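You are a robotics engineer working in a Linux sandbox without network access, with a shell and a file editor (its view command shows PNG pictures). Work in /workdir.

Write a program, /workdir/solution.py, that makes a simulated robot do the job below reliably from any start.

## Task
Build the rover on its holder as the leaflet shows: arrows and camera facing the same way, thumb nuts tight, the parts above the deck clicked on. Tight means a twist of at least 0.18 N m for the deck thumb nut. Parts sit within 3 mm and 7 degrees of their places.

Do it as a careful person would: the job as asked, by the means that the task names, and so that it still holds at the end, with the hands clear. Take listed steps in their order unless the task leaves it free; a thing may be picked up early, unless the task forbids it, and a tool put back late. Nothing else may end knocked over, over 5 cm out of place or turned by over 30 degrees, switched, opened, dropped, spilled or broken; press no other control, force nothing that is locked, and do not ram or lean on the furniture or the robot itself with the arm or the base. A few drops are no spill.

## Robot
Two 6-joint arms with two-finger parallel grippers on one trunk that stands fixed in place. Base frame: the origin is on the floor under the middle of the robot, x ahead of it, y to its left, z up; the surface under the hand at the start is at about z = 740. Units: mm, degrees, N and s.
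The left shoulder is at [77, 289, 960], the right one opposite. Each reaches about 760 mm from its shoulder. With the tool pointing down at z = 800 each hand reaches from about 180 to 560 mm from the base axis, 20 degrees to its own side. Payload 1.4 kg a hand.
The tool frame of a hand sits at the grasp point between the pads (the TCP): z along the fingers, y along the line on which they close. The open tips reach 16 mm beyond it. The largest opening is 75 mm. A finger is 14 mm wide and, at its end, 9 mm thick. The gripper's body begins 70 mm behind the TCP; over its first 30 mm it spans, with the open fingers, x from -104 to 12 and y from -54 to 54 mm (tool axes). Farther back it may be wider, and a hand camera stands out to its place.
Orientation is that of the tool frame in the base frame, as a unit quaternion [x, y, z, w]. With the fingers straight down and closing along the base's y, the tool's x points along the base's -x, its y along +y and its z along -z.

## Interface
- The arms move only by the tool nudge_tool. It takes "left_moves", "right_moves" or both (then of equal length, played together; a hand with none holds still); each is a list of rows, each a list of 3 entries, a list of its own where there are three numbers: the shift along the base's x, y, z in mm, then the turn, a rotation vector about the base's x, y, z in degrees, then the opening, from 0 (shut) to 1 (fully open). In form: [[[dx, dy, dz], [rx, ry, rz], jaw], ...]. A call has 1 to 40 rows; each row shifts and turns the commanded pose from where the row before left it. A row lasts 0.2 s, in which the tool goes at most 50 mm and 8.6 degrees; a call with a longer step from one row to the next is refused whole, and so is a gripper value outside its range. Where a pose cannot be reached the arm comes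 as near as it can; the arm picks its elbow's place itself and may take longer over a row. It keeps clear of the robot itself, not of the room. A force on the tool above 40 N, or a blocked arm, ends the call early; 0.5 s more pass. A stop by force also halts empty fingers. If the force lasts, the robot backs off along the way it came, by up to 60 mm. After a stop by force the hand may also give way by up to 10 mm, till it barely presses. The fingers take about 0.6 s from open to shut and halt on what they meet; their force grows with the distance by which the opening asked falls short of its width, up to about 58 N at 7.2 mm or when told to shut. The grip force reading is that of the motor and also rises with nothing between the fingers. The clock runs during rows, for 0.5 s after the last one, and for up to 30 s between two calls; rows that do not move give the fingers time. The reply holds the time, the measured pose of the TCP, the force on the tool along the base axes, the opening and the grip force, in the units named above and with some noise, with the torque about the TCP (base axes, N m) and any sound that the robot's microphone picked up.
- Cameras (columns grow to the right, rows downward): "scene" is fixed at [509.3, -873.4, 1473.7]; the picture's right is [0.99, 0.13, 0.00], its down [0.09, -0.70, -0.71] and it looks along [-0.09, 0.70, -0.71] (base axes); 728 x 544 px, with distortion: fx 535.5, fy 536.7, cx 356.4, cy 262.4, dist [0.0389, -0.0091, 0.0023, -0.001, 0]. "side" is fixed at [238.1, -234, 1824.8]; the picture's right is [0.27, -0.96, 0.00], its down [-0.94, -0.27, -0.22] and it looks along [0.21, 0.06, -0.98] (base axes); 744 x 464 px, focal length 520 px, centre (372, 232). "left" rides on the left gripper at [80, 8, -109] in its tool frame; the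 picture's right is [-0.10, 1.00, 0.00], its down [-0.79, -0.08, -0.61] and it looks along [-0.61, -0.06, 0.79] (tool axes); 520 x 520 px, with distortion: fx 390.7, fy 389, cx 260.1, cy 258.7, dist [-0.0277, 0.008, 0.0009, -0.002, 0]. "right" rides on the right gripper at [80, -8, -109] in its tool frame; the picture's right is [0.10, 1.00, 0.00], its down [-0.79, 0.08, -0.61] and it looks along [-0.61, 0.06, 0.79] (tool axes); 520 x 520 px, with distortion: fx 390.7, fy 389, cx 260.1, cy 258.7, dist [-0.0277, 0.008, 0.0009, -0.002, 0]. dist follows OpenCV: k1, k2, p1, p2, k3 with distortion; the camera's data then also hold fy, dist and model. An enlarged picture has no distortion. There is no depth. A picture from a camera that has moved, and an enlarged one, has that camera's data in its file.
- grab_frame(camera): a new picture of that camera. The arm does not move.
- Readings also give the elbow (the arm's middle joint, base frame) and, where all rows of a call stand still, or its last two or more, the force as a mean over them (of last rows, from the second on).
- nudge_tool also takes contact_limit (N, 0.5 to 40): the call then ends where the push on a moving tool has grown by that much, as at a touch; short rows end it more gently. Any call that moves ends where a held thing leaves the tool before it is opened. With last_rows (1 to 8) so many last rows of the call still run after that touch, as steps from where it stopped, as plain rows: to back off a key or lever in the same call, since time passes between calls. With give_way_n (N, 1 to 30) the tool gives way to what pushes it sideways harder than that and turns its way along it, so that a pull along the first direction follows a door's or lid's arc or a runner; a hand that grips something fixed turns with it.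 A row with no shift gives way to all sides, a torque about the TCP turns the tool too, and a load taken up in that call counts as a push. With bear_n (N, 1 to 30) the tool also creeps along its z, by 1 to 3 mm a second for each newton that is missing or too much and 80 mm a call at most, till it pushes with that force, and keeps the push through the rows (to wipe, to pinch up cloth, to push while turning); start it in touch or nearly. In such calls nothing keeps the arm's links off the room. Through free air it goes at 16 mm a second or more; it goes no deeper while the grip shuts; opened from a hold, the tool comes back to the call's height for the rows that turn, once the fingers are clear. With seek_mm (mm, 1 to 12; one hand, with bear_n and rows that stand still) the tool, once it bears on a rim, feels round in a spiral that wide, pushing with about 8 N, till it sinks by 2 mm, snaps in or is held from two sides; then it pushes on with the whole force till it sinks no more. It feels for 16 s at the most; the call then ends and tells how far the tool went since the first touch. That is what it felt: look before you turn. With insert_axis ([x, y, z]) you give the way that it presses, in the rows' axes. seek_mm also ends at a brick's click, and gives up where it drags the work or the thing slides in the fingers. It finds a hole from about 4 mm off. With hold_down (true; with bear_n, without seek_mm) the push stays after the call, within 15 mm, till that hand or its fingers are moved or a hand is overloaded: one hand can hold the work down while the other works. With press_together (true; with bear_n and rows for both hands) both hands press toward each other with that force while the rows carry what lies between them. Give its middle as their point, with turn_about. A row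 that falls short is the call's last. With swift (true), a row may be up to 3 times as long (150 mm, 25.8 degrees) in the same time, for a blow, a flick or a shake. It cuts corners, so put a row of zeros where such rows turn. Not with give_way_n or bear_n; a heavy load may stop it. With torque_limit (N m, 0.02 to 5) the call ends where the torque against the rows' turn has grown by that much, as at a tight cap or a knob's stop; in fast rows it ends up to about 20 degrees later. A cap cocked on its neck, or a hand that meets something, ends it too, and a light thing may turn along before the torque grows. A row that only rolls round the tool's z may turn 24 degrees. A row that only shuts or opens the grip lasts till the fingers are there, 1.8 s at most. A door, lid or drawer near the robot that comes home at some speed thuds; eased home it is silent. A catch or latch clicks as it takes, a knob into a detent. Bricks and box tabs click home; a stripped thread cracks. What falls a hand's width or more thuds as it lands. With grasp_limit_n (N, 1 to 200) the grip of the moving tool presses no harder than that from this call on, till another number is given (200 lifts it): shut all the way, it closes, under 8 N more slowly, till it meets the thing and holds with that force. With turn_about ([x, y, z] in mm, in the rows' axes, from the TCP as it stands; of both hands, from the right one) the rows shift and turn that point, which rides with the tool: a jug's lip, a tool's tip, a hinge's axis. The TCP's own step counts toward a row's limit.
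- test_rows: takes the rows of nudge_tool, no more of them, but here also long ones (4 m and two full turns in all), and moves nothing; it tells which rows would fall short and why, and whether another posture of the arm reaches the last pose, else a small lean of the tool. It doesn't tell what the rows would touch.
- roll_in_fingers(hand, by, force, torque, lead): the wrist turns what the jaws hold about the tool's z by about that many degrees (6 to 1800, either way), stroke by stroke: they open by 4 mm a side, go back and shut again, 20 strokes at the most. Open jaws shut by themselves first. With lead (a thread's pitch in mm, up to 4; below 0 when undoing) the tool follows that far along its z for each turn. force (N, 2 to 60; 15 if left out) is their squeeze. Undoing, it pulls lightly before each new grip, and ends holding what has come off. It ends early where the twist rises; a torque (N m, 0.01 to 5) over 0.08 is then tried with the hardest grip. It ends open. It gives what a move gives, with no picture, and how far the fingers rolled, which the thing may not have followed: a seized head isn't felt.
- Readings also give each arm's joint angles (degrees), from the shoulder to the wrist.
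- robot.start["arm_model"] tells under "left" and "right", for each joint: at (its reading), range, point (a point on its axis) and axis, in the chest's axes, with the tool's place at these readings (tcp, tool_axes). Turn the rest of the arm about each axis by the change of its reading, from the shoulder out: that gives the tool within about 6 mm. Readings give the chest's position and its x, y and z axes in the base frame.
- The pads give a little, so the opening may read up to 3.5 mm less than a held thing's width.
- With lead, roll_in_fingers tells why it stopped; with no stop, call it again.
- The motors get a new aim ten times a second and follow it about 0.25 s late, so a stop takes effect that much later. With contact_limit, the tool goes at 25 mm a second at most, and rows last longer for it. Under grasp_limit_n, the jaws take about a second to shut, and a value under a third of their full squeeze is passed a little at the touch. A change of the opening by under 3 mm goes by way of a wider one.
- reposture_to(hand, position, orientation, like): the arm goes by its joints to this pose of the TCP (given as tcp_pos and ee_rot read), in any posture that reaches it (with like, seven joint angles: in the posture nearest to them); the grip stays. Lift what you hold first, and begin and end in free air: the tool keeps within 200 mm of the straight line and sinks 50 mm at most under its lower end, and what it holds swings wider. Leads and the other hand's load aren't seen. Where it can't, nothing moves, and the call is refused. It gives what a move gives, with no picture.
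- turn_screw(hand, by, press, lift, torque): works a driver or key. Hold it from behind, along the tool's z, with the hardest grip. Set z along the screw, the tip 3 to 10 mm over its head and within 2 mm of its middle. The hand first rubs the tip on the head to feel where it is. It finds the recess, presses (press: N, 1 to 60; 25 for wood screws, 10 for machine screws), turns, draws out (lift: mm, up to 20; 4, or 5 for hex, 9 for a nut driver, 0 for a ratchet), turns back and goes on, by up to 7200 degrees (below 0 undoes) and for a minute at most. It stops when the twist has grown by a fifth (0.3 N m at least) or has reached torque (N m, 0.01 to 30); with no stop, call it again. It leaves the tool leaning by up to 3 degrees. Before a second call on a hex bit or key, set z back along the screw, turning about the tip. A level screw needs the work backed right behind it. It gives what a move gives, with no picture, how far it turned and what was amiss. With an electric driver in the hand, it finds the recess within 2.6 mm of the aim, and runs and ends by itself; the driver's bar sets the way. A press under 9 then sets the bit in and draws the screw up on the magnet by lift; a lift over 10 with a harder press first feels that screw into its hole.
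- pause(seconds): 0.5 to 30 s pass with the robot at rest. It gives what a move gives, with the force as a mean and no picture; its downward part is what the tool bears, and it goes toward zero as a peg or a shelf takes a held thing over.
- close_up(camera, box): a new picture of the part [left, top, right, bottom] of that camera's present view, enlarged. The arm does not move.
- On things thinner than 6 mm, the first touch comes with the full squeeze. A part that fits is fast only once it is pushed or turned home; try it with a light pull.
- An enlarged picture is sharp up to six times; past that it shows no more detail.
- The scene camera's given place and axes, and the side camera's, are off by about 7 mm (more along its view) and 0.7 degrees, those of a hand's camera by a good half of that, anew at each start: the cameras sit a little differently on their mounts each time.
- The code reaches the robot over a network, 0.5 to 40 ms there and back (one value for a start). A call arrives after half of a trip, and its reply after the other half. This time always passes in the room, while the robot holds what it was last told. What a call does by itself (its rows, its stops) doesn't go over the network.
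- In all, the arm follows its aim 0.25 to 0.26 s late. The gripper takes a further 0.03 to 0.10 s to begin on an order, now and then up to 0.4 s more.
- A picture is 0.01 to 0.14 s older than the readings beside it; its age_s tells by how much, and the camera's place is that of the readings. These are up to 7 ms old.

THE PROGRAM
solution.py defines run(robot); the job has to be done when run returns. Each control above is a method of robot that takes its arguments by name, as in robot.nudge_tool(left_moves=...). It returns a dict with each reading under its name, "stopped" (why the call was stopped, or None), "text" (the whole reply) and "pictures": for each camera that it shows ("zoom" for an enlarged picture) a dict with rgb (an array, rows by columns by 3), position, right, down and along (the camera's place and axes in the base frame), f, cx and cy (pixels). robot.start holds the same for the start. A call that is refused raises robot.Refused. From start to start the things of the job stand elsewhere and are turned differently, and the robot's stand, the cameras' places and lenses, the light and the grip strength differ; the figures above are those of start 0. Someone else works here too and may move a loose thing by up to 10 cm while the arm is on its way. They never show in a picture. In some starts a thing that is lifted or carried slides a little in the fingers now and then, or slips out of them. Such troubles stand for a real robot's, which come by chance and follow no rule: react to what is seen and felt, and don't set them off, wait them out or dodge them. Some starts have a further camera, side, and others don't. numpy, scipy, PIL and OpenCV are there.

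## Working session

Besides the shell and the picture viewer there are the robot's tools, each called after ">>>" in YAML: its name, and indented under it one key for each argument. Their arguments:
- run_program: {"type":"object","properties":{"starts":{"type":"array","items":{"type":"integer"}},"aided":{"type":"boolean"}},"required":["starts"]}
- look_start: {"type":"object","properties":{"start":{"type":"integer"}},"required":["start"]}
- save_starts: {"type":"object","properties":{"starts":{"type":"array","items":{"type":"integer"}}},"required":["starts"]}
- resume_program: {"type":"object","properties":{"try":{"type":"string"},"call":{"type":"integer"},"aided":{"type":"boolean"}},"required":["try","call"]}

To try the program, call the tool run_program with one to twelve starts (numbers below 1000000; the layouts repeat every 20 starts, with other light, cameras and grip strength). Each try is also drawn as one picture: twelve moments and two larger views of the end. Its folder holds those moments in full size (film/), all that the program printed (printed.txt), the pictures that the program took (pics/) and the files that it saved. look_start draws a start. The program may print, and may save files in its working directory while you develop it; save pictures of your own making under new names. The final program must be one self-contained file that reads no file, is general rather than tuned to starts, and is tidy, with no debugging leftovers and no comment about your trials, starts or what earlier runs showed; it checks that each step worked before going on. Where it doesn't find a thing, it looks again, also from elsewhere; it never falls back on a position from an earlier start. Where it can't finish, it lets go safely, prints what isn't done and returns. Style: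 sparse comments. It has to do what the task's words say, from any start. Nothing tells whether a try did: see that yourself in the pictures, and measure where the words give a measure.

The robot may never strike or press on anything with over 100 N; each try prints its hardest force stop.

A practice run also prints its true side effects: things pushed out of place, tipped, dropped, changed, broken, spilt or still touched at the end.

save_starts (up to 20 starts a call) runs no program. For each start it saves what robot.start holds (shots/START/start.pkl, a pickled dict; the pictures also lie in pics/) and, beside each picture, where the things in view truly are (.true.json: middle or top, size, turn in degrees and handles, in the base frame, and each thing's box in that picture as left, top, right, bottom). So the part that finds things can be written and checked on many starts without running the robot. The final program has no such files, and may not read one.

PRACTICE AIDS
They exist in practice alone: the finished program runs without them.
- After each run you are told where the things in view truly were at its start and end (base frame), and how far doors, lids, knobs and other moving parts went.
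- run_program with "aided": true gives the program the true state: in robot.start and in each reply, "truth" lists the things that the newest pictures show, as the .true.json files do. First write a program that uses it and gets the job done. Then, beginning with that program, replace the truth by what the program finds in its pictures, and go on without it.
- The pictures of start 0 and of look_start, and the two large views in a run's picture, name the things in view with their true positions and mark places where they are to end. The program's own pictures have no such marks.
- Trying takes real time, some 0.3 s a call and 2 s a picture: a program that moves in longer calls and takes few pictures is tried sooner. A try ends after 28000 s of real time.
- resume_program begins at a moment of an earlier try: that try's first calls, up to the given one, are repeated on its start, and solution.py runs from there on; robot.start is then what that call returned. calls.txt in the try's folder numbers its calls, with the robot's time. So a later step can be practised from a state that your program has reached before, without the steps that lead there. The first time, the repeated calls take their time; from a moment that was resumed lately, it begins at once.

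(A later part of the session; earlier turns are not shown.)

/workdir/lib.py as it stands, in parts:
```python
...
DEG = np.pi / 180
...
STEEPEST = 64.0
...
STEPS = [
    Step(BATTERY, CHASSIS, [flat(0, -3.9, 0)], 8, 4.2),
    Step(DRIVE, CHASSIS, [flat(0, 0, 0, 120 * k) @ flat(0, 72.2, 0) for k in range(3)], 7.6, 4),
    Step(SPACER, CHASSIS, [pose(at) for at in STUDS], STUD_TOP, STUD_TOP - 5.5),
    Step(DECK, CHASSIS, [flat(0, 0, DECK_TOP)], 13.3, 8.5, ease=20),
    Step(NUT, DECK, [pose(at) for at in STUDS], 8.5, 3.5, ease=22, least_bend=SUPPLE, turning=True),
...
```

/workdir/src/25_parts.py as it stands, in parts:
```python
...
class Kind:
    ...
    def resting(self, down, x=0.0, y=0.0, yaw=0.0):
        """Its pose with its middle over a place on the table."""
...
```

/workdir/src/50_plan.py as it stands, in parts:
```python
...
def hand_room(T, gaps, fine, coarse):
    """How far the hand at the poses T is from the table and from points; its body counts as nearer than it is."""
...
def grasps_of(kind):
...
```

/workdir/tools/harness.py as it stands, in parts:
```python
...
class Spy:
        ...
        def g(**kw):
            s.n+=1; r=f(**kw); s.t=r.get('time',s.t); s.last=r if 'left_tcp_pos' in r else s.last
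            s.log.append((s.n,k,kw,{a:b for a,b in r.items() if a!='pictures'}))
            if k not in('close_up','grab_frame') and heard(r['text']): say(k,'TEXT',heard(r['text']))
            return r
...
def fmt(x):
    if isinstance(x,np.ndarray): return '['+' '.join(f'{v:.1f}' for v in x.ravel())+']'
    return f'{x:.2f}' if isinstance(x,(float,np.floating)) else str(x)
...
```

```bash
cd /workdir; cat src/75_fit_in.py src/80_main.py; cat /tmp/stub.py; cat tools/harness.py; cat tools/build.sh; cat dev/fallen.py dev/worlds.py
```

```text
# ---------------------------------------------------------------- fitting parts

TIGHT = 0.34


class Fitter(Handler):
    def sight(self, view, base, goal):
        """The goal as this arm must reach for it, going by where the view shows its base."""
        others = self.world.bodies(base.middle, 60, [base])
        prior = information(base.T, (3, 3, 2), (0.4, 0.4, 0.6), about=apply(inv(base.T), goal[:3, 3]))
        fit = refine(view, base.shape, base.T, prior, blockers=others, reaches=(12, 9, 6, 4, 3, 2.5), count=500)
        if fit.found < 0.45:
            T = slide(view, base.shape, [base.T], 9, others)[0]
            other = refine(view, base.shape, T, prior, base.T, others, (9, 6, 4, 3, 2.5), 500)
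            fit = max(fit, other, key=lambda f: f.found)
        say('base', pose_twist(inv(goal) @ fit.T @ inv(base.T) @ goal), fit.found, fit.seen, view=view, item=(base.shape, fit.T))
        return fit.T @ inv(base.T) @ goal if fit.found > 0.3 else None

    def rehearse(self, step, base, move):
        """Sight the base from where the hand will hold a part that hides it."""
        arm = move.arm
        self.travel(arm, arm.nearest_joints(shifted(move.goal @ move.grasp, step.hover * UP)[None])[0])
        goal = self.sight(self.look(arm), base, move.goal)
        if goal is not None:
            move.end = step.site(self.world, move.thing, goal, favoured=goal @ move.grasp)

    def goal_in(self, view, base):
        return self.move.goal if self.held.kind is DECK else self.sight(view, base, self.move.goal)

    def line_up(self, step, base):
        """Hold the thing over its seat and measure both; gives the goal, or None if this grasp will not do."""
        arm, thing, move = self.active, self.held, self.move
        for _ in range(3):
            if not close(thing.T, shifted(move.goal, step.hover * UP), 9, 4):
                self.carry(shifted(move.goal, step.hover * UP))
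            view = self.look(arm)
            if not self.measure_hold(view):
                return None
            site = step.site(self.world, thing, move.end.T, favoured=move.goal @ inv(self.hold), grasps=self.as_held())
            if move.end_at(site, 0, inv(self.hold)) == np.inf:
                return None
            if close(thing.T, shifted(move.goal, step.hover * UP), 12, 9):
                return self.goal_in(view, base)
        return None

    def insert(self, step, base):
        """Put the held thing into its seat and make it fast; tells whether that worked."""
        for attempt in range(5):
            goal = self.line_up(step, base)
            if goal is None:
                return False
            self.active.clicked = False
            off = self.lower(goal, (step.depth + 10, step.depth - 7), 25)
            entered = off[2] < step.entered and norm(off[:2]) < 4.5
            if not entered and off[2] < step.depth + 7:
                entered = self.feel_for_hole(goal, step.drop, 137 * attempt) or step.kind is NUT
            if entered and self.make_fast(step, base, goal):
                return True
            self.withdraw(step, goal)
        return False

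    def make_fast(self, step, base, goal):
        finish = {NUT: self.screw, BUTTON: self.twist_on}.get(step.kind, self.press_home)
        return finish(step, base, pose(np.r_[self.held.T[:2, 3], goal[2, 3]], goal[:3, :3]))

    def withdraw(self, step, goal):
        self.active.relax()
        self.lower(pose(np.r_[self.held.T[:2, 3], goal[2, 3]], self.held.T[:3, :3]), [step.hover], 60)

    def feel_for_hole(self, goal, drop, heading=0):
        """Slide the held thing round in a widening spiral; tells whether it dropped or was caught."""
        arm, thing = self.active, self.held
        rim, places = thing.T[2, 3], []
        for turns in np.arange(0, 4, 0.5)[:, None] + np.linspace(0, 0.5, 7)[1:]:
            points = np.r_[goal[:2, 3], rim] + spin(2, heading - 360 * turns)[:, :, 0] * (0.4 + turns[:, None])
            arm.rub(pose(points, goal[:3, :3]) @ inv(self.hold), points[0], 3.0, min(0.15 + 0.1 * turns[0], 0.4))
            self.check_grip()
            places.append(thing.T[:2, 3])
            say('   rub', thing.T[:3, 3] - goal[:3, 3], points[-1] - goal[:3, 3])
            if thing.T[2, 3] < rim - drop or turns[0] > 1.2 and norm(np.diff(places[-3:], axis=0)).max() < 1.7:
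                return True
        return False

    def press_home(self, step, base, goal):
        """Guide the entered thing down and press it in; on the deck it must click."""
        arm, thing = self.active, self.held
        for height in (step.depth - 22, -1):
            if -2 < height < thing.T[2, 3] - goal[2, 3] - 4:
                off = self.lower(goal, [height], 35)
                if off[2] > height + 5.5 and self.feel_for_hole(goal, 3):
                    off = self.lower(goal, [height], 35)
                if off[2] > height + 5.5 or norm(off[:2]) > 4.5:
                    return False
        for force in (4,) if step.base is CHASSIS else (7, 12, 17):
            if force < 15 or not arm.clicked:
                arm.push(-force * UP, goal[:3, 3])
                self.check_grip()
        return (step.base is CHASSIS or arm.clicked) and self.seated(base)

    def bears_pull(self, goal):
        arm = self.active
        arm.relax()
        before = arm.tool[2, 3]
        arm.glide([shifted(arm.tool, 7 * UP)], 20)
        self.check_grip()
        rise = arm.tool[2, 3] - before
        say('pull', rise)
        arm.relax()
        return rise < 3.5

    def seated(self, base):
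        view = self.look(self.active)
        self.measure_hold(view)
        goal = self.goal_in(view, base)
        off = pose_twist(inv(self.move.goal if goal is None else goal) @ self.held.T)
        say('seated', off)
        if self.active.clicked or self.held.kind is SPACER:
            return norm(off[:2]) < 6 and off[2] < 5
        return norm(off[:2]) < 6 and off[2] < 4 and norm(off[3:5]) < 4

    def arc(self, goal, grasp):
        """Joint angles for the longest clockwise turn about the goal's axis, in steps of 3 degrees."""
        arm, site = self.active, self.move.end
        tools = goal @ pose(R=spin(2, np.arange(240, -241, -3.0))) @ grasp
        q = arm.joints_for(tools)
        room = hand_room(tools, self.move.width + 12, site.fine, site.coarse)
        ends = np.r_[-1, np.nonzero((leeway(q) < 3) | (q[:, 2] < SUPPLE - 3) | (room < min(1, room[80] - 0.5)))[0], len(q)]
        return q[ends[ends < 80].max() + 1:ends[ends > 80].min()]

    def ahead(self, arc):
        """What is left of an arc."""
        return arc[np.argmin(np.abs(arc[:, 5] - self.active.q[5])) + 1:]

    def twist_on(self, step, base, goal):
        """Turn the button on its peg until its square socket drops over that."""
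        for turn in range(0, 106, 7):
            aim = goal @ flat(0, 0, 0, -turn)
            if leeway(self.active.joints_for(aim @ inv(self.hold))) < 1:
                break
            if self.lower(aim, [1], 25)[2] < 3.2:
                return self.press_home(step, base, aim)
        return False

    def screw(self, step, base, goal):
        """Start the nut on its thread, then run it down stroke by stroke and tighten it."""
        arm, move, fresh = self.active, self.move, self.move.start.T[2, 3] < goal[2, 3] - 10
        stroke = arm.paced(self.ahead(self.arc(self.held.T, inv(self.hold))), 90)
        arm.follow(stroke, 2, joint_torques(arm.side, stroke, -3.5 * UP, goal[:3, 3]), torque_limit=0.2)
        self.check_grip()
        say('started', self.held.T[:3, 3] - goal[:3, 3], len(stroke))
        if not self.bears_pull(goal):
            return False
        goal = pose(np.r_[self.held.T[:2, 3], goal[2, 3]], goal[:3, :3])
        self.held.T, turned, free_run = goal, 0, 1500 * fresh
        arc = self.arc(shifted(goal, 2 * UP), move.grasp)
        while turned < 3600:
            self.open_hand()
            arm.refresh(250)
            arm.go(arc[len(arc) - len(self.ahead(arc)) - 1::-1], 100)
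            arm.set_jaw(0)
            say('regrip', arm.gap - move.width, turned, (arm.tool @ inv(move.grasp))[:3, 3] - goal[:3, 3])
            if abs(arm.gap - move.width) > 5:
                self.let_go()
                raise self.lose(move.thing)
            turned += 3 * len(arc)
            speed, limit = (100, 0.2) if turned < free_run else (65, 0.13)
            while len(self.ahead(arc)) > 2 and not arm.go(self.ahead(arc), speed, torque_limit=limit):
                if self.tighten(arc):
                    return True
            say('stroke', 100 * arm.torque)
        raise Unfinished('a thumb nut did not get tight')

    def tighten(self, arc):
        """Turn on in small steps while the nut resists; tells whether it is tight."""
        arm = self.active
        for count, q in enumerate(self.ahead(arc)):
            arm.follow([q], hold=3)
            say('tighten', arm.q[5], arm.aim[5] - arm.q[5], 100 * arm.torque, arm.gap)
            if arm.torque[2] > TIGHT:
                return True
            if count > 2 and arm.torque[2] < 0.12:
                break
        return False


# ---------------------------------------------------------------- the job

class Job(Fitter):
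    def base_of(self, step):
        return self.chassis if step.base is CHASSIS else self.fitted[step.base, 0]

    def open_seats(self, step):
        return {k: self.base_of(step).T @ seat for k, seat in enumerate(step.seats) if (step.kind, k) not in self.fitted}

    def foresee(self, step):
        """The parts as they will sit by the time of a step, and that step's seats."""
        bases, parts = {CHASSIS: self.chassis.T}, []
        for earlier in STEPS:
            seats = bases[earlier.base] @ np.array(earlier.seats)
            if earlier is step:
                return parts, seats
            bases[earlier.kind] = seats[0]
            parts += [Thing(earlier.kind, T) for T in seats]

    def set_aside(self, thing):
        """Bring a thing to a place where the rover will not be in the way; tells whether there was a way to."""
        step = next(step for step in STEPS if step.kind is thing.kind)
        parts, seats = self.foresee(step)
        later, start = self.world.changed([], parts), Site(self.world, thing, thing.T, way_out(self.world, thing))
        move = thing.misses < 3 and staged_move(later, self.arms, thing, start, step.site(later, thing, seats[0]), self.chassis.T)
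        if not move:
            return self.drag(thing)
        say('== aside', thing.kind.name, thing.middle, move.arm.name, move.cost, move.goal[:3, 3], self.arms[0].robot.t)
        if self.take(move):
            self.put_down()
        return True

    def missing(self, kind):
        return KIT.get(kind, 1) - sum(fitted is kind for fitted, _ in self.fitted) - len(self.world.loose(kind))

    def make_room(self, step):
        """Find a step's parts, and bring out those that the growing rover would put beyond the hands."""
        world, kinds = self.world, [earlier.kind for earlier in STEPS[:STEPS.index(step)]]
        if self.missing(step.kind) > 0:
            self.hunt(step.kind, KIT.get(step.kind, 1), dropped=False)
        for _ in range(7):
            checkpoint(self, step)
            later = world.changed([t for t in world.things if t.loose and t.kind in kinds], self.foresee(step)[0])
            hemmed = [t for t in world.loose(step.kind)
                      if norm(t.middle - self.chassis.middle) < 260 and not takeable(later, self.arms, t)]
            try:
                if not any(map(self.set_aside, hemmed)):
                    return
            except Lost as lost:
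                self.recover(*lost.args)

    def recover(self, thing):
        say('LOST', thing.kind.name, thing.middle)
        if self.missing(thing.kind) > 0:
            self.hunt(thing.kind, len(self.world.loose(thing.kind)) + 1, thing.middle)

    def free(self, things):
        """Change the place of one of the things, or else of a neighbour that may be in the way."""
        neighbours = [other for thing in things for other in self.world.near(thing.middle, 60, things) if other.loose]
        if not any(map(self.drag, things)) and not any(map(self.set_aside, neighbours)):
            raise Unfinished(f'a {things[0].kind.name} lies where no hand can take it')

    def advance(self, step):
        """Fit one part, or at least bring it where it can be fitted from."""
        world, base, seats = self.world, self.base_of(step), self.open_seats(step)
        if not world.loose(step.kind) and not self.hunt(step.kind, 1):
            raise Unfinished(f'a {step.kind.name} was not found')
        things = world.loose(step.kind)
        move, k = half_done(world, self.arms, step, things, seats)
        started = move is not None
        if not started:
            move, k = choose(world, self.arms, step, things, seats, self.chassis.T)
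            if move is None or move.thing.misses > 2:
                return self.free(things if move is None else [move.thing])
        thing = move.thing
        say('==', step.kind.name, thing.middle, move.arm.name, 'seat', k, move.cost, angle((thing.T @ move.grasp)[:3, 2], -UP), angle((move.goal @ move.grasp)[:3, 2], -UP), self.arms[0].robot.t, started)
        if step.kind is DECK and k is not None:
            self.rehearse(step, base, move)
        if not (self.grip(move) if started else self.take(move)):
            return None
        if k is None:
            return self.put_down()
        if started and self.finish_off(step, base) or self.insert(step, base):
            self.let_go()
            thing.T = seats[k]
            if step.base is CHASSIS or step.kind is NUT or self.active.clicked:
                thing.loose, self.fitted[step.kind, k] = False, thing
            return None
        thing.failures.append(self.move.goal @ self.move.grasp)
        return self.put_down(planned=False)

    def finish_off(self, step, base):
        """Make a part fast that was found on its seat, or else lift it off that."""
        move, self.active.clicked = self.move, False
        move.goal = min(move.goal @ step.kind.twins, key=lambda T: norm(pose_twist(inv(T) @ self.held.T)[3:]))
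        if self.make_fast(step, base, move.goal):
            return True
        self.withdraw(step, move.goal)
        return False

    def inspect(self, plate):
        """Look over the parts on a plate, and count out again those that are not in their seats."""
        world = self.world
        unseen = {key: t for key, t in self.fitted.items() if t.middle[2] > plate.T[2, 3] and t is not plate}
        for view in self.peer(plate.middle + 20 * UP, 300, 6):
            T = self.sight(view, plate, plate.T)
            for key, thing in list(unseen.items()) if T is not None else ():
                seat = T @ inv(plate.T) @ thing.T
                fit = refine(view, thing.shape, seat, information(seat, 1.5, 1.5), blockers=world.bodies(thing.middle, 130, [thing]))
                say('inspect', thing.kind.name, pose_twist(inv(seat) @ fit.T), fit.found, fit.match, fit.seen, view=view, item=(thing.shape, fit.T))
                if fit.found > 0.45 and fit.match > 0.55 and fit.seen > 0.4 and close(seat, fit.T, 3.5, 6):
                    del unseen[key]
            if not unseen:
                break
        for key in unseen:
            say('NOT SEATED', key[0].name)
            world.things.remove(self.fitted.pop(key))
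        return not unseen

    def carry_out(self, step):
        for _ in range(10 + 6 * len(step.seats)):
            checkpoint(self, step)
            if not self.open_seats(step):
                return
            try:
                self.advance(step)
            except Lost as lost:
                self.recover(*lost.args)
        raise Unfinished(f'the {step.kind.name} could not be fitted')

    def build(self):
        for step in STEPS[1:]:
            self.make_room(step)
        for steps in (STEPS[:3], STEPS[3:]):
            for _ in range(3):
                for step in steps:
                    self.carry_out(step)
                if self.inspect(self.fitted.get((DECK, 0), self.chassis)):
                    break
            else:
                raise Unfinished('not all parts were seen in their seats')
import sys; sys.path[:0]=['/workdir','/workdir/tools']
from harness import *
import resource
def run(robot):
    job=begin(robot); plain=Job.carry_out
    def carry_out(self,step):
        try: plain(self,step)
        except Exception as e:
            print('FAILED',step.kind.name,e if isinstance(e,Unfinished) else traceback.format_exc()[-450:]); say('FAILED',traceback.format_exc())
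            if step.kind in (SPACER,DECK,MAST): raise Unfinished('dev end')
            if self.held:
                try: self.put_down(planned=False)
                except Exception: self.let_go()
            elif self.active: self.active.set_jaw(40); self.active.glide([shifted(self.active.tool,40*UP)])
            step.seats=[]
    Job.carry_out=carry_out
    try:
        job.build(); job.travel(job.active,PARK); print('DONE')
    except Unfinished as e: print('UNFINISHED',e)
    except Exception: print(traceback.format_exc()[-500:])
    finish(); print('rss',resource.getrusage(0).ru_maxrss//1024)
import sys,os,pickle,copyreg,time,json,traceback,io
import lib
from lib import *
np.set_printoptions(suppress=True,precision=2,linewidth=170)
NAMED={k:v for k,v in vars(lib).items() if isinstance(v,Kind)}
NAMED.update({k+'.shape':v.shape for k,v in list(NAMED.items())})
IDS={id(v):k for k,v in NAMED.items()}
class Pk(pickle.Pickler):
    def persistent_id(self,o):
        if isinstance(o,Spy): return 'robot'
        return IDS.get(id(o))
def dump(o,f):
    with open(f,'wb') as h: Pk(h).dump(o)
def load(f,robot=None):
    class U(pickle.Unpickler):
        def persistent_load(self,k): return robot if k=='robot' else NAMED[k]
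    return U(open(f,'rb')).load()
class Spy:
    def __init__(s,robot,n=0): s.r=robot; s.n=n; s.start=robot.start; s.Refused=robot.Refused; s.t=robot.start.get('time',0); s.log=[]
    def __getattr__(s,k):
        f=getattr(s.r,k)
        def g(**kw):
            s.n+=1; r=f(**kw); s.t=r.get('time',s.t); s.last=r if 'left_tcp_pos' in r else s.last
            s.log.append((s.n,k,kw,{a:b for a,b in r.items() if a!='pictures'}))
            if k not in('close_up','grab_frame') and heard(r['text']): say(k,'TEXT',heard(r['text']))
            return r
        return g
CUR={}
START=int(os.getcwd().split('start')[1]) if '_start' in os.getcwd() else None
def fmt(x):
    if isinstance(x,np.ndarray): return '['+' '.join(f'{v:.1f}' for v in x.ravel())+']'
    return f'{x:.2f}' if isinstance(x,(float,np.floating)) else str(x)
def say(*a,view=None,item=None):
    spy=CUR.get('spy'); n=spy.n if spy else 0; line=f'{n} '+' '.join(map(fmt,a))
    if 'log' in CUR: CUR['log'].write(line+'\n'); CUR['log'].flush()
    else: print(line)
    if view is not None and spy:
        os.makedirs('views',exist_ok=True); V=CUR.setdefault('view',[None,[]])
        if V[0] is not view: V[:]=[view,[]]
        V[1].append((line,item)); dump((dict(rgb=view.rgb,f=view.f[0],fy=view.f[1],cx=view.c[0]+.5,cy=view.c[1]+.5),view.T,view.wood,view.blockers,V[1]),f'views/{n}.pkl')
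def checkpoint(job,step=None):
    if 'spy' in CUR: dump(job,f"ck{CUR['spy'].n}.pkl")
def heard(t): return ' '.join(l for l in t.split('\n') if not l.startswith(('left_','right_','left joints','right joints','time','chest','stops so')))[:400]
lib.heard=heard; lib.say=say; lib.checkpoint=checkpoint
def getview(run,n):
    p,T,w,bl,items=load(f'/workdir/runs/{run}/views/{n}.pkl'); return View(p,T,w,bl),items
def begin(robot):
    """a Job, fresh or from the checkpoint named in /workdir/resume.txt (run call)"""
    CUR['log']=open('say.txt','w')
    if robot.start['time']>0:
        run,n=[l.split() for l in open('/workdir/resume.txt') if l.split()[0].endswith(f'start{START}')][-1]; spy=CUR['spy']=Spy(robot,int(n)); f=f'/workdir/runs/{run}/ck{n}.pkl'
        if os.path.exists(f): job=load(f,spy)
        else:
            job=load(f"/tmp/w{run.split('start')[1]}.pkl",spy)
        job.__class__=Job; job.__dict__.setdefault('fitted',{}); job.__dict__.setdefault('held',None); job.__dict__.setdefault('hold',None)
        for a in job.arms:
            a.robot=spy; a.clicked=False; a.read(robot.start); a.__dict__.pop('sag',None); a.__dict__.setdefault('load',(0.,np.zeros(3)))
    else:
        spy=CUR['spy']=Spy(robot); job=Job(spy); job.survey()
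    return job
def finish():
    spy=CUR['spy']; dump(spy.log,'calls.pkl'); print('calls',spy.n,'cpu',round(time.process_time()))

#!/bin/bash
cd /workdir; cat src/*.py > lib.py
# offline: can each kind be recovered from each resting pose?
from harness import *
sys.path.insert(0,'dev'); from worlds import world
class R: t=0
lib.say=lambda *a,**k:None
rng=np.random.default_rng(int(sys.argv[2]) if len(sys.argv)>2 else 0)
b=world(int(sys.argv[1])); w=b.world
for a in b.arms: a.robot=R
for st in STEPS:
    for down in st.kind.downs[1:]:
        out=[]; t0=time.time()
        for rep in range(2):
            th=w.loose(st.kind)[0]; T0=th.T; pl=free_places(w,th,b.chassis.T)[0]; pl=pl[norm(pl-b.chassis.T[:2,3])<330]; p=pl[rng.integers(len(pl))]
            th.T=st.kind.resting(down,*p,rng.uniform(0,360)); o=''
            for i in range(6):
                m,k=choose(w,b.arms,st,[th],b.open_seats(st),b.chassis.T)
                if m is None:
                    r=best_drag(w,b.arms,th,b.chassis.T); o+='d' if r else '**NONE**'
                    if not r: break
                    th.T=shifted(th.T,r[3]); continue
                o+=f'{m.arm.name[0]}{m.cost:.1f} '; th.T=m.goal
                if k is not None: break
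            else: o+='**LOOP**'
            out.append(o); th.T=T0
        print(st.kind.name,fmt(down),' | '.join(out),f'{time.time()-t0:.0f}s',flush=True)
    for th,(k,T) in zip(w.loose(st.kind),b.open_seats(st).items()): th.T=T; th.loose=False; b.fitted[st.kind,k]=th
from harness import *
from dv import KIND,true_pose,mont
from lay import truth
sys.path.insert(0,'dev'); from stock import frame,draw,CH
import glob
def world(s):
    own=True
    if os.path.exists(f'/tmp/w{s}.pkl'): b=load(f'/tmp/w{s}.pkl')
    elif os.path.exists(f'runs/033_start{s}/ck56.pkl'): b=load(f'runs/033_start{s}/ck56.pkl')
    else: b=load('/tmp/w1.pkl'); own=False
    w=b.world; b.__class__=Job; b.fitted={}; b.held=None
    c=CH.get(s%20,(450,-130,-90))
    if not own:
        F=frame(1,b); w.things=[b.chassis]; w.furniture=CHEST; w.doubts=[]; b.chassis.T=F@flat(c[0],c[1],768,c[2])@flat(0,4,0)
        w.open_table=CELL*distance_transform_edt((GRID[...,0]>175)&(GRID[...,0]<850)&(GRID[...,1]>-700)&(GRID[...,1]<480))
    elif abs(wrap(yaw_of(b.chassis.T)-c[2]))>20: b.chassis.T=b.chassis.T@flat(0,0,0,round(wrap(c[2]-yaw_of(b.chassis.T))/60)*60)
    F=frame(s,b); b.chassis.T[2,3]=CHASSIS_TOP
    for th in list(w.things):
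        if th.loose and not [t for t in truth(s) if KIND.get(t['name']) is th.kind and norm(apply(F,t['centre'])-th.middle)<18]: w.things.remove(th)
    for t in truth(s):
        k=KIND.get(t['name'])
        if k in PINCHES and not [th for th in w.things if th.kind is k and norm(apply(F,t['centre'])-th.middle)<18]: w.things.append(Thing(k,F@true_pose(t)))
    for th in w.things:
        th.failures=[]; th.misses=0
        if th.loose and th.kind is not DRIVE or th.kind is REST: th.T[2,3]+=TABLE-apply(th.T,th.shape.points)[:,2].min()
    return b
if __name__=='__main__':
    ims=[]
    for s in range(20):
        b=world(s); ims.append(cv2.resize(draw(b)[20:,40:-40],None,fx=.6,fy=.6,interpolation=cv2.INTER_AREA))
        print(s,[(t.kind.name[-6:],'far',int(norm(t.middle[:2]-SHOULDERS).min()),int(t.middle[1])) for t in b.world.things if t.loose and norm(t.middle[:2]-SHOULDERS).min()>675],
          [(t.kind.name[-6:],'near',int(norm(t.middle[:2]-b.chassis.T[:2,3]))) for t in b.world.things if t.loose and norm(t.middle[:2]-b.chassis.T[:2,3])<150])
    mont(ims,'v/a.png',4,labels=[str(s) for s in range(20)])
```

```bash
cd /workdir; cat src/30_fit.py src/35_table.py
```

```text
# ---------------------------------------------------------------- fitting shapes to pictures

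def ramp(x, low, high):
    return np.clip((x - low) / (high - low), 0, 1)


def hues(rgb):
    """Red against green, green against blue, and brightness, all as logarithms."""
    t = np.log(cv2.GaussianBlur(rgb.astype(np.float32), (0, 0), 0.8) + 8)
    return np.stack([t[..., 0] - t[..., 1], t[..., 1] - t[..., 2], t[..., 1]], -1)


def wood_hue(pictures):
    """The table's hues as one camera shows them."""
    h = np.vstack([hues(p['rgb'])[::4, ::4].reshape(-1, 3) for p in pictures])
    h = h[(h[:, 0] > 0.03) & (h[:, 0] < 0.3) & (h[:, 1] > 0.15) & (h[:, 1] < 0.5) & (h[:, 2] > 4.6)]
    return np.median(h, 0) if len(h) > 200 else np.array([0.13, 0.28, 5.2])


class View:
    """An undistorted picture, the camera's pose, its wood hues, and the (shape, pose) pairs that hide things in it."""

    def __init__(self, picture, T, wood, blockers=()):
        self.rgb, self.T, self.wood, self.blockers = picture['rgb'], T, wood, list(blockers)
        self.f = np.array([picture['f'], picture.get('fy', picture['f'])], float)
        self.c = np.array([picture['cx'], picture['cy']]) - 0.5
        self.size = np.array(self.rgb.shape[1::-1])

    def project(self, X):
        C = apply(inv(self.T), X)
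        return C[..., :2] / np.maximum(C[..., 2:], 1.0) * self.f + self.c

    def rays(self, uv):
        d = (np.asarray(uv, float) - self.c) / self.f
        return np.concatenate([d, np.ones(d.shape[:-1] + (1,))], -1) @ self.T[:3, :3].T

    def at_height(self, uv, z):
        d = self.rays(uv)
        return self.T[:3, 3] + d * ((z - self.T[2, 3]) / np.minimum(d[..., 2:], -1e-3))

    def scale(self, X):
        return self.f[0] / max(apply(inv(self.T), X)[2], 1.0)

    def inside(self, uv, margin=0):
        return np.all((uv >= margin) & (uv <= self.size - 1 - margin), -1)

    def hidden(self, X, blockers=(), grow=1.0):
        out = np.zeros(len(X), bool)
        for shape, T in self.blockers + list(blockers):
            back = inv(T)
            out |= shape.hides(apply(back, self.T[:3, 3]), apply(back, X), grow)
        return out

    def cover(self, items, grow=0):
        """The pixels that the (shape, pose) pairs take up."""
        mask = np.zeros(self.rgb.shape[:2], np.uint8)
        for shape, T in items:
            for solid in shape.solids:
                X = apply(T, solid.points)
                X = X[apply(inv(self.T), X)[:, 2] > 5]
                if len(X) > 2:
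                    corners = self.project(X).clip(-9999, 9999).round().astype(np.int32)
                    cv2.fillConvexPoly(mask, cv2.convexHull(corners), 1)
        return cv2.dilate(mask, np.ones((2 * grow + 1,) * 2, np.uint8)) > 0

    @functools.lru_cache(maxsize=5)
    def shares(self):
        """How far each pixel could be each of the colours, from 0 to 1."""
        a, b, light = np.moveaxis(hues(self.rgb) - self.wood.astype(np.float32), -1, 0)
        woody = (np.abs(a) < 0.07) & (np.abs(b) < 0.06) & (light > -0.6)
        light = light - (np.percentile(light[woody], 65) - 0.04 if woody.mean() > 0.08 else 0)
        green, blue, red = ramp(-a, 0.2, 0.32) * ramp(b, -0.25, -0.1), ramp(-b, 0.42, 0.55), ramp(a, 0.25, 0.45)
        yellow = ramp(b - 2 * a.clip(max=0), 0.15, 0.25) * ramp(b, -0.08, 0) * ramp(a, -0.25, -0.18) * (1 - red)
        plain = np.clip(1 - green - blue - red - yellow, 0, 1)
        dark, pale = ramp(-light, 0.6, 0.9), ramp(-b, 0.07, 0.15)
        wood = plain * (1 - pale) * (1 - dark)
        return np.array([
            wood, plain * np.maximum(dark, pale * ramp(-light, 0.15, 0.45)),
            plain * pale * ramp(light, -1.2, -0.9) * ramp(-light, -0.2, 0.05), plain * pale * ramp(light, -1.05, -0.65),
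            plain - wood, green, blue, red, yellow, wood * ramp(b + a, 0.1, 0.16), np.ones_like(a)], np.float32)

    @functools.lru_cache(maxsize=6)
    def tones(self, blur):
        """The picture in a space where steps of hue count more than steps of shade."""
        t = np.log(cv2.GaussianBlur(self.rgb.astype(np.float32), (0, 0), blur) + 40)
        return t @ np.array([[0.4, 1.1, -0.8], [0.4, -1.1, -0.8], [0.2, 0, 1.6]], np.float32)

    @functools.lru_cache(maxsize=3)
    def contrast(self, blur):
        """Edge strength from 0 to 1 in eight directions, widened by about blur pixels."""
        fine = max(0.8, blur / 3)
        t = self.tones(fine)
        gx, gy = (cv2.Sobel(t, cv2.CV_32F, *d, scale=fine / 3) for d in ((1, 0), (0, 1)))
        xx, xy, yy = (cv2.transform(product, np.ones((1, 3))) for product in (gx * gx, gx * gy, gy * gy))
        maps = []
        for c, s in spin(2, np.arange(8) * 22.5)[:, :2, 0].tolist():
            along = xx * (c * c) + xy * (2 * c * s) + yy * (s * s)
            share = along / (xx + yy + 1e-6)
            m = along / (along + 0.02) * share * share * share
            m = cv2.dilate(m, cv2.getStructuringElement(cv2.MORPH_ELLIPSE, (int(blur) | 1,) * 2))
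            maps.append(cv2.GaussianBlur(m, (0, 0), blur / 2))
        return np.array(maps)


def look_up(image, uv):
    maps = uv.reshape(-1, 2).astype(np.float32)
    pad = -len(maps) % 256
    maps = np.vstack([maps, np.zeros((pad, 2), np.float32)]).reshape(-1, 256, 2)
    out = cv2.remap(image, maps, None, cv2.INTER_LINEAR, borderMode=cv2.BORDER_REPLICATE)
    return out.reshape((-1,) + image.shape[2:])[:uv.size // 2].reshape(uv.shape[:-1] + image.shape[2:])


def pick_pixels(view, maps, which, uv):
    u, v = (np.clip(uv[..., i].round().astype(int), 0, view.size[i] - 1) for i in (0, 1))
    return maps[which, v, u]


def edge_points(view, shape, T, count=300, blockers=(), margin=3):
    """Points on the visible edges: place in the shape, pixel, outward normal in the picture, colour."""
    eye = apply(inv(T), view.T[:3, 3])
    E = shape.edges
    front = np.einsum('ij,ikj->ik', eye - E[:, 0], E[:, 2:]) > 0
    use = np.nonzero((front[:, 0] != front[:, 1]) | (front.all(1) & shape.sharp))[0]
    ends = view.project(apply(T, E[use, :2].reshape(-1, 3))).reshape(-1, 2, 2)
    lengths = norm(np.diff(ends.clip(-100, view.size + 100), axis=1)[:, 0]) + 1e-6
    total = np.cumsum(lengths)
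    s = np.arange(0.5, total[-1], max(2.0, total[-1] / (2 * count))) if len(use) else np.zeros(0)
    k = np.searchsorted(total, s)
    X = E[use[k], 1] + (E[use[k], 0] - E[use[k], 1]) * ((total[k] - s) / lengths[k])[:, None]
    uv = view.project(apply(T, X))
    keep = np.nonzero(view.inside(uv, margin))[0]
    keep = keep[~view.hidden(apply(T, X[keep]), blockers)]
    keep = keep[~shape.hides(eye, X[keep])]
    k, X, uv = k[keep], X[keep], uv[keep]
    normal = unit((ends[k, 1] - ends[k, 0])[:, ::-1] * [1, -1])
    outward = np.sum(normal * (uv - view.project(apply(T, shape.middles[use[k]]))), 1)
    return X, uv, normal * np.where(outward < 0, -1, 1)[:, None], shape.colours[use[k]]


def face_points(view, shape, T, fineness=10):
    """Points on the faces turned to the camera: place in the world, colour, and the area in mm2 that each shows."""
    spacing = shape.radius / fineness
    X, normals, colours = shape.skin(spacing)
    eye = apply(inv(T), view.T[:3, 3])
    facing = np.sum(normals * unit(eye - X), 1)
    keep = np.nonzero((facing > 0.05) & (colours != COLOURS.index('any')))[0]
    keep = keep[~shape.hides(eye, X[keep])]
    return apply(T, X[keep]), colours[keep], facing[keep] * spacing ** 2


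def find_edges(view, uv, normal, colours, reach):
    """The offset along each normal to the likeliest edge within reach, and how clear that edge is."""
    step = max(0.5, reach / 12)
    blur = 0.8 if step < 1.2 else 1.6
    s = np.arange(-int((reach + 2) / step), int((reach + 2) / step) + 1) * step
    line = uv[:, None] + s[:, None] * normal[:, None]
    side = normal[:, None, ::-1] * [1, -1]
    tones = view.tones(blur)
    g = norm(sum(look_up(tones, line + k * side + normal[:, None] * blur) -
                 look_up(tones, line + k * side - normal[:, None] * blur) for k in (-2, 0, 2)) / 3)
    peak = np.zeros_like(g, bool)
    peak[:, 1:-1] = (g[:, 1:-1] >= g[:, :-2]) & (g[:, 1:-1] > g[:, 2:])
    within = pick_pixels(view, view.shares(), colours[:, None], line - 2 * normal[:, None])
    clear = g * g / (g * g + 0.012) * peak * view.inside(line, 1) * (0.3 + 0.7 * within)
    best = np.argmax(clear * np.sqrt(g) * np.exp(-(s / reach) ** 2), 1).clip(1, len(s) - 2)
    a, b, c = (g[np.arange(len(g)), best + k] for k in (-1, 0, 1))
    fine = np.clip((a - c) / np.minimum(2 * (a - 2 * b + c), -1e-6), -0.5, 0.5)
    return s[best] + fine * step, clear[np.arange(len(g)), best]


def pixel_slopes(view, T, X, normal):
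    """How the points move along their normals as the pose twists (in its own axes)."""
    M = inv(view.T) @ T
    C = apply(M, X)
    n = normal * view.f
    d = (np.c_[n, -np.sum(n * C[:, :2], 1) / C[:, 2]] / C[:, 2:]) @ M[:3, :3]
    return np.c_[d, np.cross(X, d) * DEG]


def information(T, shift, turn, axes=np.eye(3), about=(0, 0, 0)):
    """Prior on a twist of T, from the spreads of its shift (of the point about) and its turn along the given axes."""
    R = axes.T @ T[:3, :3]
    A = np.block([[R, R @ np.cross(np.asarray(about, float), np.eye(3)) * DEG], [np.zeros((3, 3)), R]])
    A = A / np.r_[np.broadcast_to(shift, 3), np.broadcast_to(turn, 3)][:, None]
    return A.T @ A


class Fit:
    """A fitted pose, the picture's information on it, and the shares of its edges found, colours matched, faces seen."""

    def __init__(self, view, shape, T, blockers=(), info=np.zeros((6, 6)), found=0.0):
        self.T, self.info, self.found = T, info, found
        X, colours, area = face_points(view, shape, T)
        uv = view.project(X)
        shown = area * (view.inside(uv) & ~view.hidden(X, blockers))
        self.area = shown.sum()
        self.seen = self.area / max(area.sum(), 1)
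        self.match = shown @ pick_pixels(view, view.shares(), colours, uv) / max(self.area, 1)
        self.wooden = shown @ pick_pixels(view, view.shares(), 0, uv) / max(self.area, 1)
        self.score = self.found * self.match


def refine(view, shape, T, prior, centre=None, blockers=(), reaches=(8, 5, 4, 3, 2.5), count=300):
    """Pull the shape's edges onto those in the view; prior is the information on a twist away from centre."""
    centre = T if centre is None else centre
    for reach in reaches:
        X, uv, normal, colours = edge_points(view, shape, T, count, blockers)
        if len(X) < 8:
            return Fit(view, shape, T, blockers)
        offset, clear = find_edges(view, uv, normal, colours, reach)
        J = pixel_slopes(view, T, X, normal)
        away, step = pose_twist(inv(centre) @ T), np.zeros(6)
        for width in np.array([1, 0.6, 0.4, 0.3]) * reach + 0.3:
            w = clear * min(1, 40 / len(X)) / (1 + ((offset - J @ step) / width) ** 2) ** 2 / (0.4 + 0.08 * reach) ** 2
            info = J.T @ (J * w[:, None])
            step = np.linalg.solve(info + prior, J.T @ (w * offset) - prior @ away)
        T = T @ twist_pose(step)
    near = np.abs(offset - J @ step) < np.clip(0.4 * view.scale(T[:3, 3]), 1.0, 2.0)
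    return Fit(view, shape, T, blockers, info, np.mean(np.minimum(2 * clear, 1) * near))


def slide(view, shape, poses, span, taken=(), level=True):
    """Shift each pose by up to span mm to where colours and edges suit best; gives the poses, the best first."""
    scale = view.scale(apply(poses[0], shape.centre))
    step = int(np.clip(max(span * scale / 16, shape.radius * scale / 50), 1, 8))
    n = max(1, int(span * scale / step))
    g = np.arange(-n, n + 1) * step
    blank = view.cover(view.blockers + list(taken))[::step, ::step]

    def windows(maps, unknown):
        maps = np.pad(np.where(blank, np.float32(unknown), maps[:, ::step, ::step]),
                      [(0, 0)] + [(2 * n + 1, 2 * n + 1)] * 2, constant_values=unknown)
        return np.lib.stride_tricks.sliding_window_view(maps, (2 * n + 1,) * 2, (1, 2))

    def gather(maps, which, uv, weights):
        u, v = np.clip(np.round(uv / step).astype(int) + n + 1, 0, np.array(maps.shape[2:0:-1]) - 1).T
        return np.einsum('i,ijk->jk', (weights / weights.sum()).astype(np.float32), maps[which, v, u])

    shares, edges = windows(view.shares(), 0.45), windows(view.contrast(min(2 * step, 8)), 0.1)
    bare = View(dict(rgb=view.rgb, f=view.f[0], fy=view.f[1], cx=view.c[0] + 0.5, cy=view.c[1] + 0.5), view.T, view.wood)
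    results = []
    for T in poses:
        X, colours, area = face_points(view, shape, T, 7)
        _, uv, normal, _ = edge_points(bare, shape, T, 100, margin=-span * scale)
        if len(uv) < 8 or not len(X):
            continue
        which = np.round(np.arctan2(normal[:, 1], normal[:, 0]) * 8 / np.pi).astype(int) % 8
        score = gather(edges, which, uv, np.ones(len(uv))) + gather(shares, colours, view.project(X), area)
        score *= 1 - 0.03 * (g[:, None] ** 2 + g ** 2) / (span * scale) ** 2
        j, i = np.unravel_index(np.argmax(score), score.shape)
        middle = apply(T, shape.centre)
        across = view.T[:3, :3] @ [g[i], g[j], 0] / view.scale(middle)
        moved = view.at_height(view.project(middle + across), middle[2]) - middle if level else across
        results.append((score[j, i], shifted(T, moved)))
    return [T for _, T in sorted(results, key=lambda r: -r[0])] or list(poses)


# ---------------------------------------------------------------- what lies on the table

CELL = 3.0
GRID = np.stack(np.meshgrid(np.arange(120, 900, CELL), np.arange(-880, 620, CELL), indexing='ij'), -1)
SHOULDERS = np.array([[60, 300], [60, -300]])
IN_REACH = norm(GRID[:, :, None] - SHOULDERS).min(-1) < 800


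def disc(radius):
    return cv2.getStructuringElement(cv2.MORPH_ELLIPSE, (2 * int(radius / CELL) + 1,) * 2)


def regions(mask, least):
    """The connected parts of a map that cover at least so many mm2, the largest first."""
    _, labels, stats, _ = cv2.connectedComponentsWithStats(mask.astype(np.uint8))
    return [labels == k for k in np.argsort(-stats[:, 4]) if k and stats[k, 4] * CELL ** 2 >= least]


def on_map(layer, xy):
    index = np.clip(np.round((np.asarray(xy)[..., :2] - GRID[0, 0]) / CELL), 0, np.array(layer.shape) - 1).astype(int)
    return layer[index[..., 0], index[..., 1]]


class Map:
    """The colours that the views show on a level plane, leaving out what the known (shape, pose) pairs cover."""

    def __init__(self, views, known=(), z=TABLE):
        X = np.concatenate([GRID, np.full(GRID.shape[:2] + (1,), z)], -1)
        self.count = np.zeros(GRID.shape[:2], np.float32)
        total = np.zeros((len(COLOURS),) + GRID.shape[:2], np.float32)
        self.bare = np.zeros(GRID.shape[:2], bool)
        for view in views:
            uv = view.project(X)
            use = view.inside(uv, 2) & (norm(X - view.T[:3, 3]) < 2.2 * (view.T[2, 3] - z))
            u, v = uv[use].round().astype(int).T
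            shown = ~(view.cover(view.blockers, 8) | view.cover(known, int(4 * view.f[0] / (view.T[2, 3] - z))))[v, u]
            use[use] = shown
            shares = view.shares()[:, v[shown], u[shown]]
            total[:, use] += shares
            self.count[use] += 1
            self.bare[use] |= shares[0] > 0.6
        self.share = dict(zip(COLOURS, total / np.maximum(self.count, 1)))
        wood = cv2.morphologyEx(self.bare.astype(np.uint8), cv2.MORPH_OPEN, disc(12))
        self.table = np.zeros_like(wood)
        if wood.any():
            cv2.fillConvexPoly(self.table, cv2.convexHull(cv2.findNonZero(wood)), 1)
        self.table = self.table > 0
        self.covered = (self.count > 0) & ~self.bare & (cv2.erode(self.table.astype(np.uint8), disc(6)) > 0)

    def plates(self, colour):
        """The likeliest middles of a plate of this colour, the best first."""
        share = np.where(self.count > 0, 2 * self.share[colour] * self.table - 1, 0).astype(np.float32)
        inner, outer = (cv2.filter2D(share, -1, disc(r).astype(np.float32)) for r in (95, 135))
        score = (inner - 0.8 * (outer - inner).clip(0)) / disc(95).sum() * IN_REACH
        places = []
        while score.max() > 0.05 and len(places) < 3:
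            places.append(GRID[np.unravel_index(np.argmax(score), score.shape)])
            score[norm(GRID - places[-1]) < 120] = 0
        return places

    def fixtures(self):
        """The large things that aren't parts, such as the leaflet."""
        whole = cv2.morphologyEx(self.covered.astype(np.uint8), cv2.MORPH_CLOSE, disc(6))
        core = cv2.morphologyEx(whole, cv2.MORPH_OPEN, disc(42))
        return (cv2.morphologyEx(whole, cv2.MORPH_OPEN, disc(9)) & cv2.dilate(core, disc(30))) > 0

    def gaps(self):
        """The unexplained strips that are longer than any part, such as the gap between two tables."""
        strips = np.zeros_like(self.covered)
        for patch in regions(cv2.morphologyEx(self.covered.astype(np.uint8), cv2.MORPH_CLOSE, disc(9)), 1500):
            breadth, length = np.sqrt(12 * np.linalg.eigvalsh(np.cov(GRID[patch].T)))
            strips |= patch & (length > 130) & (breadth < 0.3 * length)
        return strips

    def spots(self, within):
        """The middles of the small unexplained patches, each with its area and the colours seen there."""
        odd = (self.count > 0) & (self.share['wood'] + self.share['blue'] < 0.55) & within & IN_REACH
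        odd = odd.astype(np.uint8)
        odd = cv2.morphologyEx(cv2.morphologyEx(odd, cv2.MORPH_CLOSE, disc(3)), cv2.MORPH_OPEN, disc(3))
        return [(GRID[patch].mean(0), patch.sum() * CELL ** 2, {c: self.share[c][patch].mean() for c in COLOURS})
                for patch in regions(odd, 110)]


def best_views(views, point, radius, taken=()):
    """The views that show the surroundings of a point, the clearest first."""
    X = point + np.vstack([ring(radius, 0, n=8), ring(radius / 2, radius / 2, n=4)])
    marks = [np.mean(v.inside(v.project(X), 3) & ~v.hidden(X, taken, 3)) for v in views]
    worth = [m ** 4 / norm(v.T[:3, 3] - point) for m, v in zip(marks, views)]
    return [views[k] for k in np.argsort(worth)[::-1] if marks[k] > 0.4]


def clearance(kind, T):
    return apply(T, kind.shape.points)[:, 2].min() - TABLE


def lying(kind, T):
    """What is known of a thing's pose from its lying on the table."""
    loose = kind is DRIVE or T[2, 2] < 0.99 or kind is not CHASSIS and clearance(kind, T) > 12
    return information(T, (8, 8, 6 if loose else 1.2), (10, 10, 12) if loose else (1, 1, 12), about=kind.shape.centre)


def postures(kind, place, fallen, floor):
    """Lists of poses in which a thing may lie at a place, the likeliest list first."""
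    def turned(down, lift=0.0):
        period = kind.period if abs(down[2]) == 1 else 360
        yaws = np.arange(0, period or 1, 6 if kind.shape.radius > 80 else 15)
        return [shifted(kind.resting(unit(down), *place[:2], yaw), (floor - TABLE + lift) * UP) for yaw in yaws]

    yield turned(kind.downs[0], CHASSIS_TOP - 5 - TABLE if kind is CHASSIS else 0)
    if kind is DRIVE:
        yield [T for x in (-0.5, 0, 0.5) for y in (-0.65, -0.3, 0.05) for T in turned([x, y, -1.01], 3)]
    if fallen:
        yield from map(turned, kind.downs[1:])


def search(view, kind, place, span, taken=(), fallen=False, floor=TABLE):
    """The best Fit of a thing of this kind that lies within span mm of a place."""
    best = None
    for poses in postures(kind, place, fallen, floor):
        fits = [settle(view, kind, T, taken) for T in slide(view, kind.shape, poses, span, taken)[:2 + len(poses) // 70]]
        fit = max(fits, key=lambda fit: fit.score)
        if best is None or fit.score > best.score + (0.1 if fit.T[2, 2] < 0.6 < best.T[2, 2] else 0):
            best = fit
        if kind is DRIVE and (best.score < 0.2 or best.score > 0.72) and not fallen:
            break
    return right_way_round(view, kind, best, taken)


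def right_way_round(view, kind, fit, taken):
    """The best of the Fits that a thing which looks much alike from several sides allows."""
    turns = range(kind.alike, 360, kind.alike) if kind.alike else ()
    fit = max([fit] + [settle(view, kind, fit.T @ flat(0, 0, 0, yaw), taken) for yaw in turns], key=lambda f: f.score)
    return settle(view, kind, by_arrow(view, kind, fit.T), taken) if kind in (CHASSIS, DECK) else fit


def by_arrow(view, kind, T):
    """A plate's pose, turned by sixths until its arrow is where the view shows yellow."""
    corners = kind.shape.pieces[1].points
    poses = T @ pose(R=spin(2, np.arange(0, 360, 60)))
    uv = view.project(apply(poses, (corners + 2 * corners.mean(0)) / 3).reshape(-1, 3))
    yellow = (pick_pixels(view, view.shares(), COLOURS.index('yellow'), uv) * view.inside(uv)).reshape(6, -1).mean(1)
    return poses[np.argmax(yellow)] if yellow.max() > yellow[0] + 0.5 else T


def grounded(kind, T):
    """The pose moved onto the table, unless it seems to lie on something else."""
    drop = clearance(kind, T)
    return T if drop > (0 if kind is DRIVE else 9) else shifted(T, -drop * UP)


def settle(view, kind, T, taken=()):
    first = np.clip(0.12 * kind.shape.radius * view.scale(T[:3, 3]), 5, 16)
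    return refine(view, kind.shape, T, lying(kind, T), blockers=taken, reaches=np.geomspace(first, 2.5, 6))


def gain(fit):
    return fit.area * (2 * fit.match - 1) * fit.found


def convincing(fit):
    return fit.found > 0.55 and fit.match > 0.66 and fit.seen > 0.45


def confirming(fit):
    """Less will do for a thing that is already known to be there."""
    return fit.found > 0.5 and fit.match > (0.48 if fit.found > 0.6 else 0.6) and fit.seen > (0.12 if fit.found > 0.68 else 0.35)
```

```bash
cd /workdir; cat > dev/trans.py <<'E'
# which resting poses can be turned into which, going by the table alone
from harness import *
E0=np.zeros((0,3))
for st in STEPS:
    k=st.kind; g=grasps_of(k); S=[]
    for d in k.downs:
        T=k.resting(d,400,0,0)@g.poses
        sl=np.arccos(np.clip(-T[...,2,2],-1,1))/DEG
        room=np.array([hand_room(t,np.minimum(g.widths+9,75),E0,E0) for t in T])
        S.append(np.where((room>1.5)&(sl<STEEPEST),sl,999).min(0))
    print(k.name,g.poses.shape[:2])
    for i,d in enumerate(k.downs):
        print('   ',fmt(d),' '.join(f'{np.maximum(S[i],S[j]).min():4.0f}({(np.maximum(S[i],S[j])<900).sum():3d})' for j in range(len(S))))
E
./py dev/trans.py
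```

```text
battery (2, 768)
    [-0.0 -0.0 -1.0]    0(152)  999(  0)   52(  6)   52(  6)   45( 20)   45( 20)
    [0.0 0.0 1.0]  999(  0)    0( 60)  999(  0)  999(  0)   45(  8)   45(  8)
    [0.0 1.0 0.0]   52(  6)  999(  0)    0(200)    0(200)   45( 20)   45( 20)
    [-0.0 -1.0 -0.0]   52(  6)  999(  0)    0(200)    0(200)   45( 20)   45( 20)
    [1.0 0.0 0.0]   45( 20)   45(  8)   45( 20)   45( 20)    0(336)    0(336)
    [-1.0 -0.0 -0.0]   45( 20)   45(  8)   45( 20)   45( 20)    0(336)    0(336)
wheel drive (1, 644)
    [0.0 -0.3 -0.9]    3(149)  999(  0)   37( 22)  999(  0)  999(  0)   55(  2)
    [0.0 -0.3 0.9]  999(  0)    3( 82)   38( 22)  999(  0)  999(  0)  999(  0)
    [-0.0 -1.0 -0.0]   37( 22)   38( 22)    0( 64)  999(  0)  999(  0)  999(  0)
    [0.0 1.0 0.0]  999(  0)  999(  0)  999(  0)    0(184)  999(  0)   45( 11)
    [-0.9 -0.3 0.0]  999(  0)  999(  0)  999(  0)  999(  0)    3( 40)  999(  0)
    [1.0 0.1 0.0]   55(  2)  999(  0)  999(  0)   45( 11)  999(  0)    2( 80)
spacer (48, 288)
    [-0.0 -0.0 -1.0]    0(127)  999(  0)
    [1.0 0.0 0.0]  999(  0)    0( 42)
deck (1, 97)
    [-0.0 -0.0 -1.0]    0( 80)
thumb nut (24, 192)
    [-0.0 -0.0 -1.0]    0( 17)  999(  0)  999(  0)
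    [0.0 0.0 1.0]  999(  0)    0( 15)  999(  0)
    [1.0 0.0 0.0]  999(  0)  999(  0)    0( 96)
stop button (24, 432)
    [-0.0 -0.0 -1.0]    0(109)  999(  0)   50( 12)
    [0.0 0.0 1.0]  999(  0)    0( 92)   50( 10)
    [1.0 0.0 0.0]   50( 12)   50( 10)    0(228)
driver board (2, 121)
    [-0.0 -0.0 -1.0]    0( 78)  999(  0)  999(  0)  999(  0)
    [0.0 0.0 1.0]  999(  0)  999(  0)  999(  0)  999(  0)
    [0.0 0.9 0.5]  999(  0)  999(  0)  999(  0)  999(  0)
    [0.0 -0.9 0.5]  999(  0)  999(  0)  999(  0)  999(  0)
mast (4, 201)
    [-0.0 -0.0 -1.0]    0( 76)   45( 23)   52(  6)
    [1.0 0.0 0.0]   45( 23)    0(125)    7(105)
    [1.0 0.0 0.2]   52(  6)    7(105)    3(110)
camera (1, 290)
    [-0.0 -0.0 -1.0]    0(106)  999(  0)   45(  4)   45(  4)  999(  0)   52(  3)
    [0.0 0.0 1.0]  999(  0)    0( 50)  999(  0)  999(  0)   48(  2)   52(  2)
    [1.0 0.0 0.0]   45(  4)  999(  0)    0( 26)  999(  0)  999(  0)  999(  0)
    [-1.0 -0.0 -0.0]   45(  4)  999(  0)  999(  0)    0( 26)  999(  0)  999(  0)
    [0.0 1.0 0.1]  999(  0)   48(  2)  999(  0)  999(  0)    3( 28)  999(  0)
    [-0.0 -1.0 -0.0]   52(  3)   52(  2)  999(  0)  999(  0)  999(  0)    0( 50)
```

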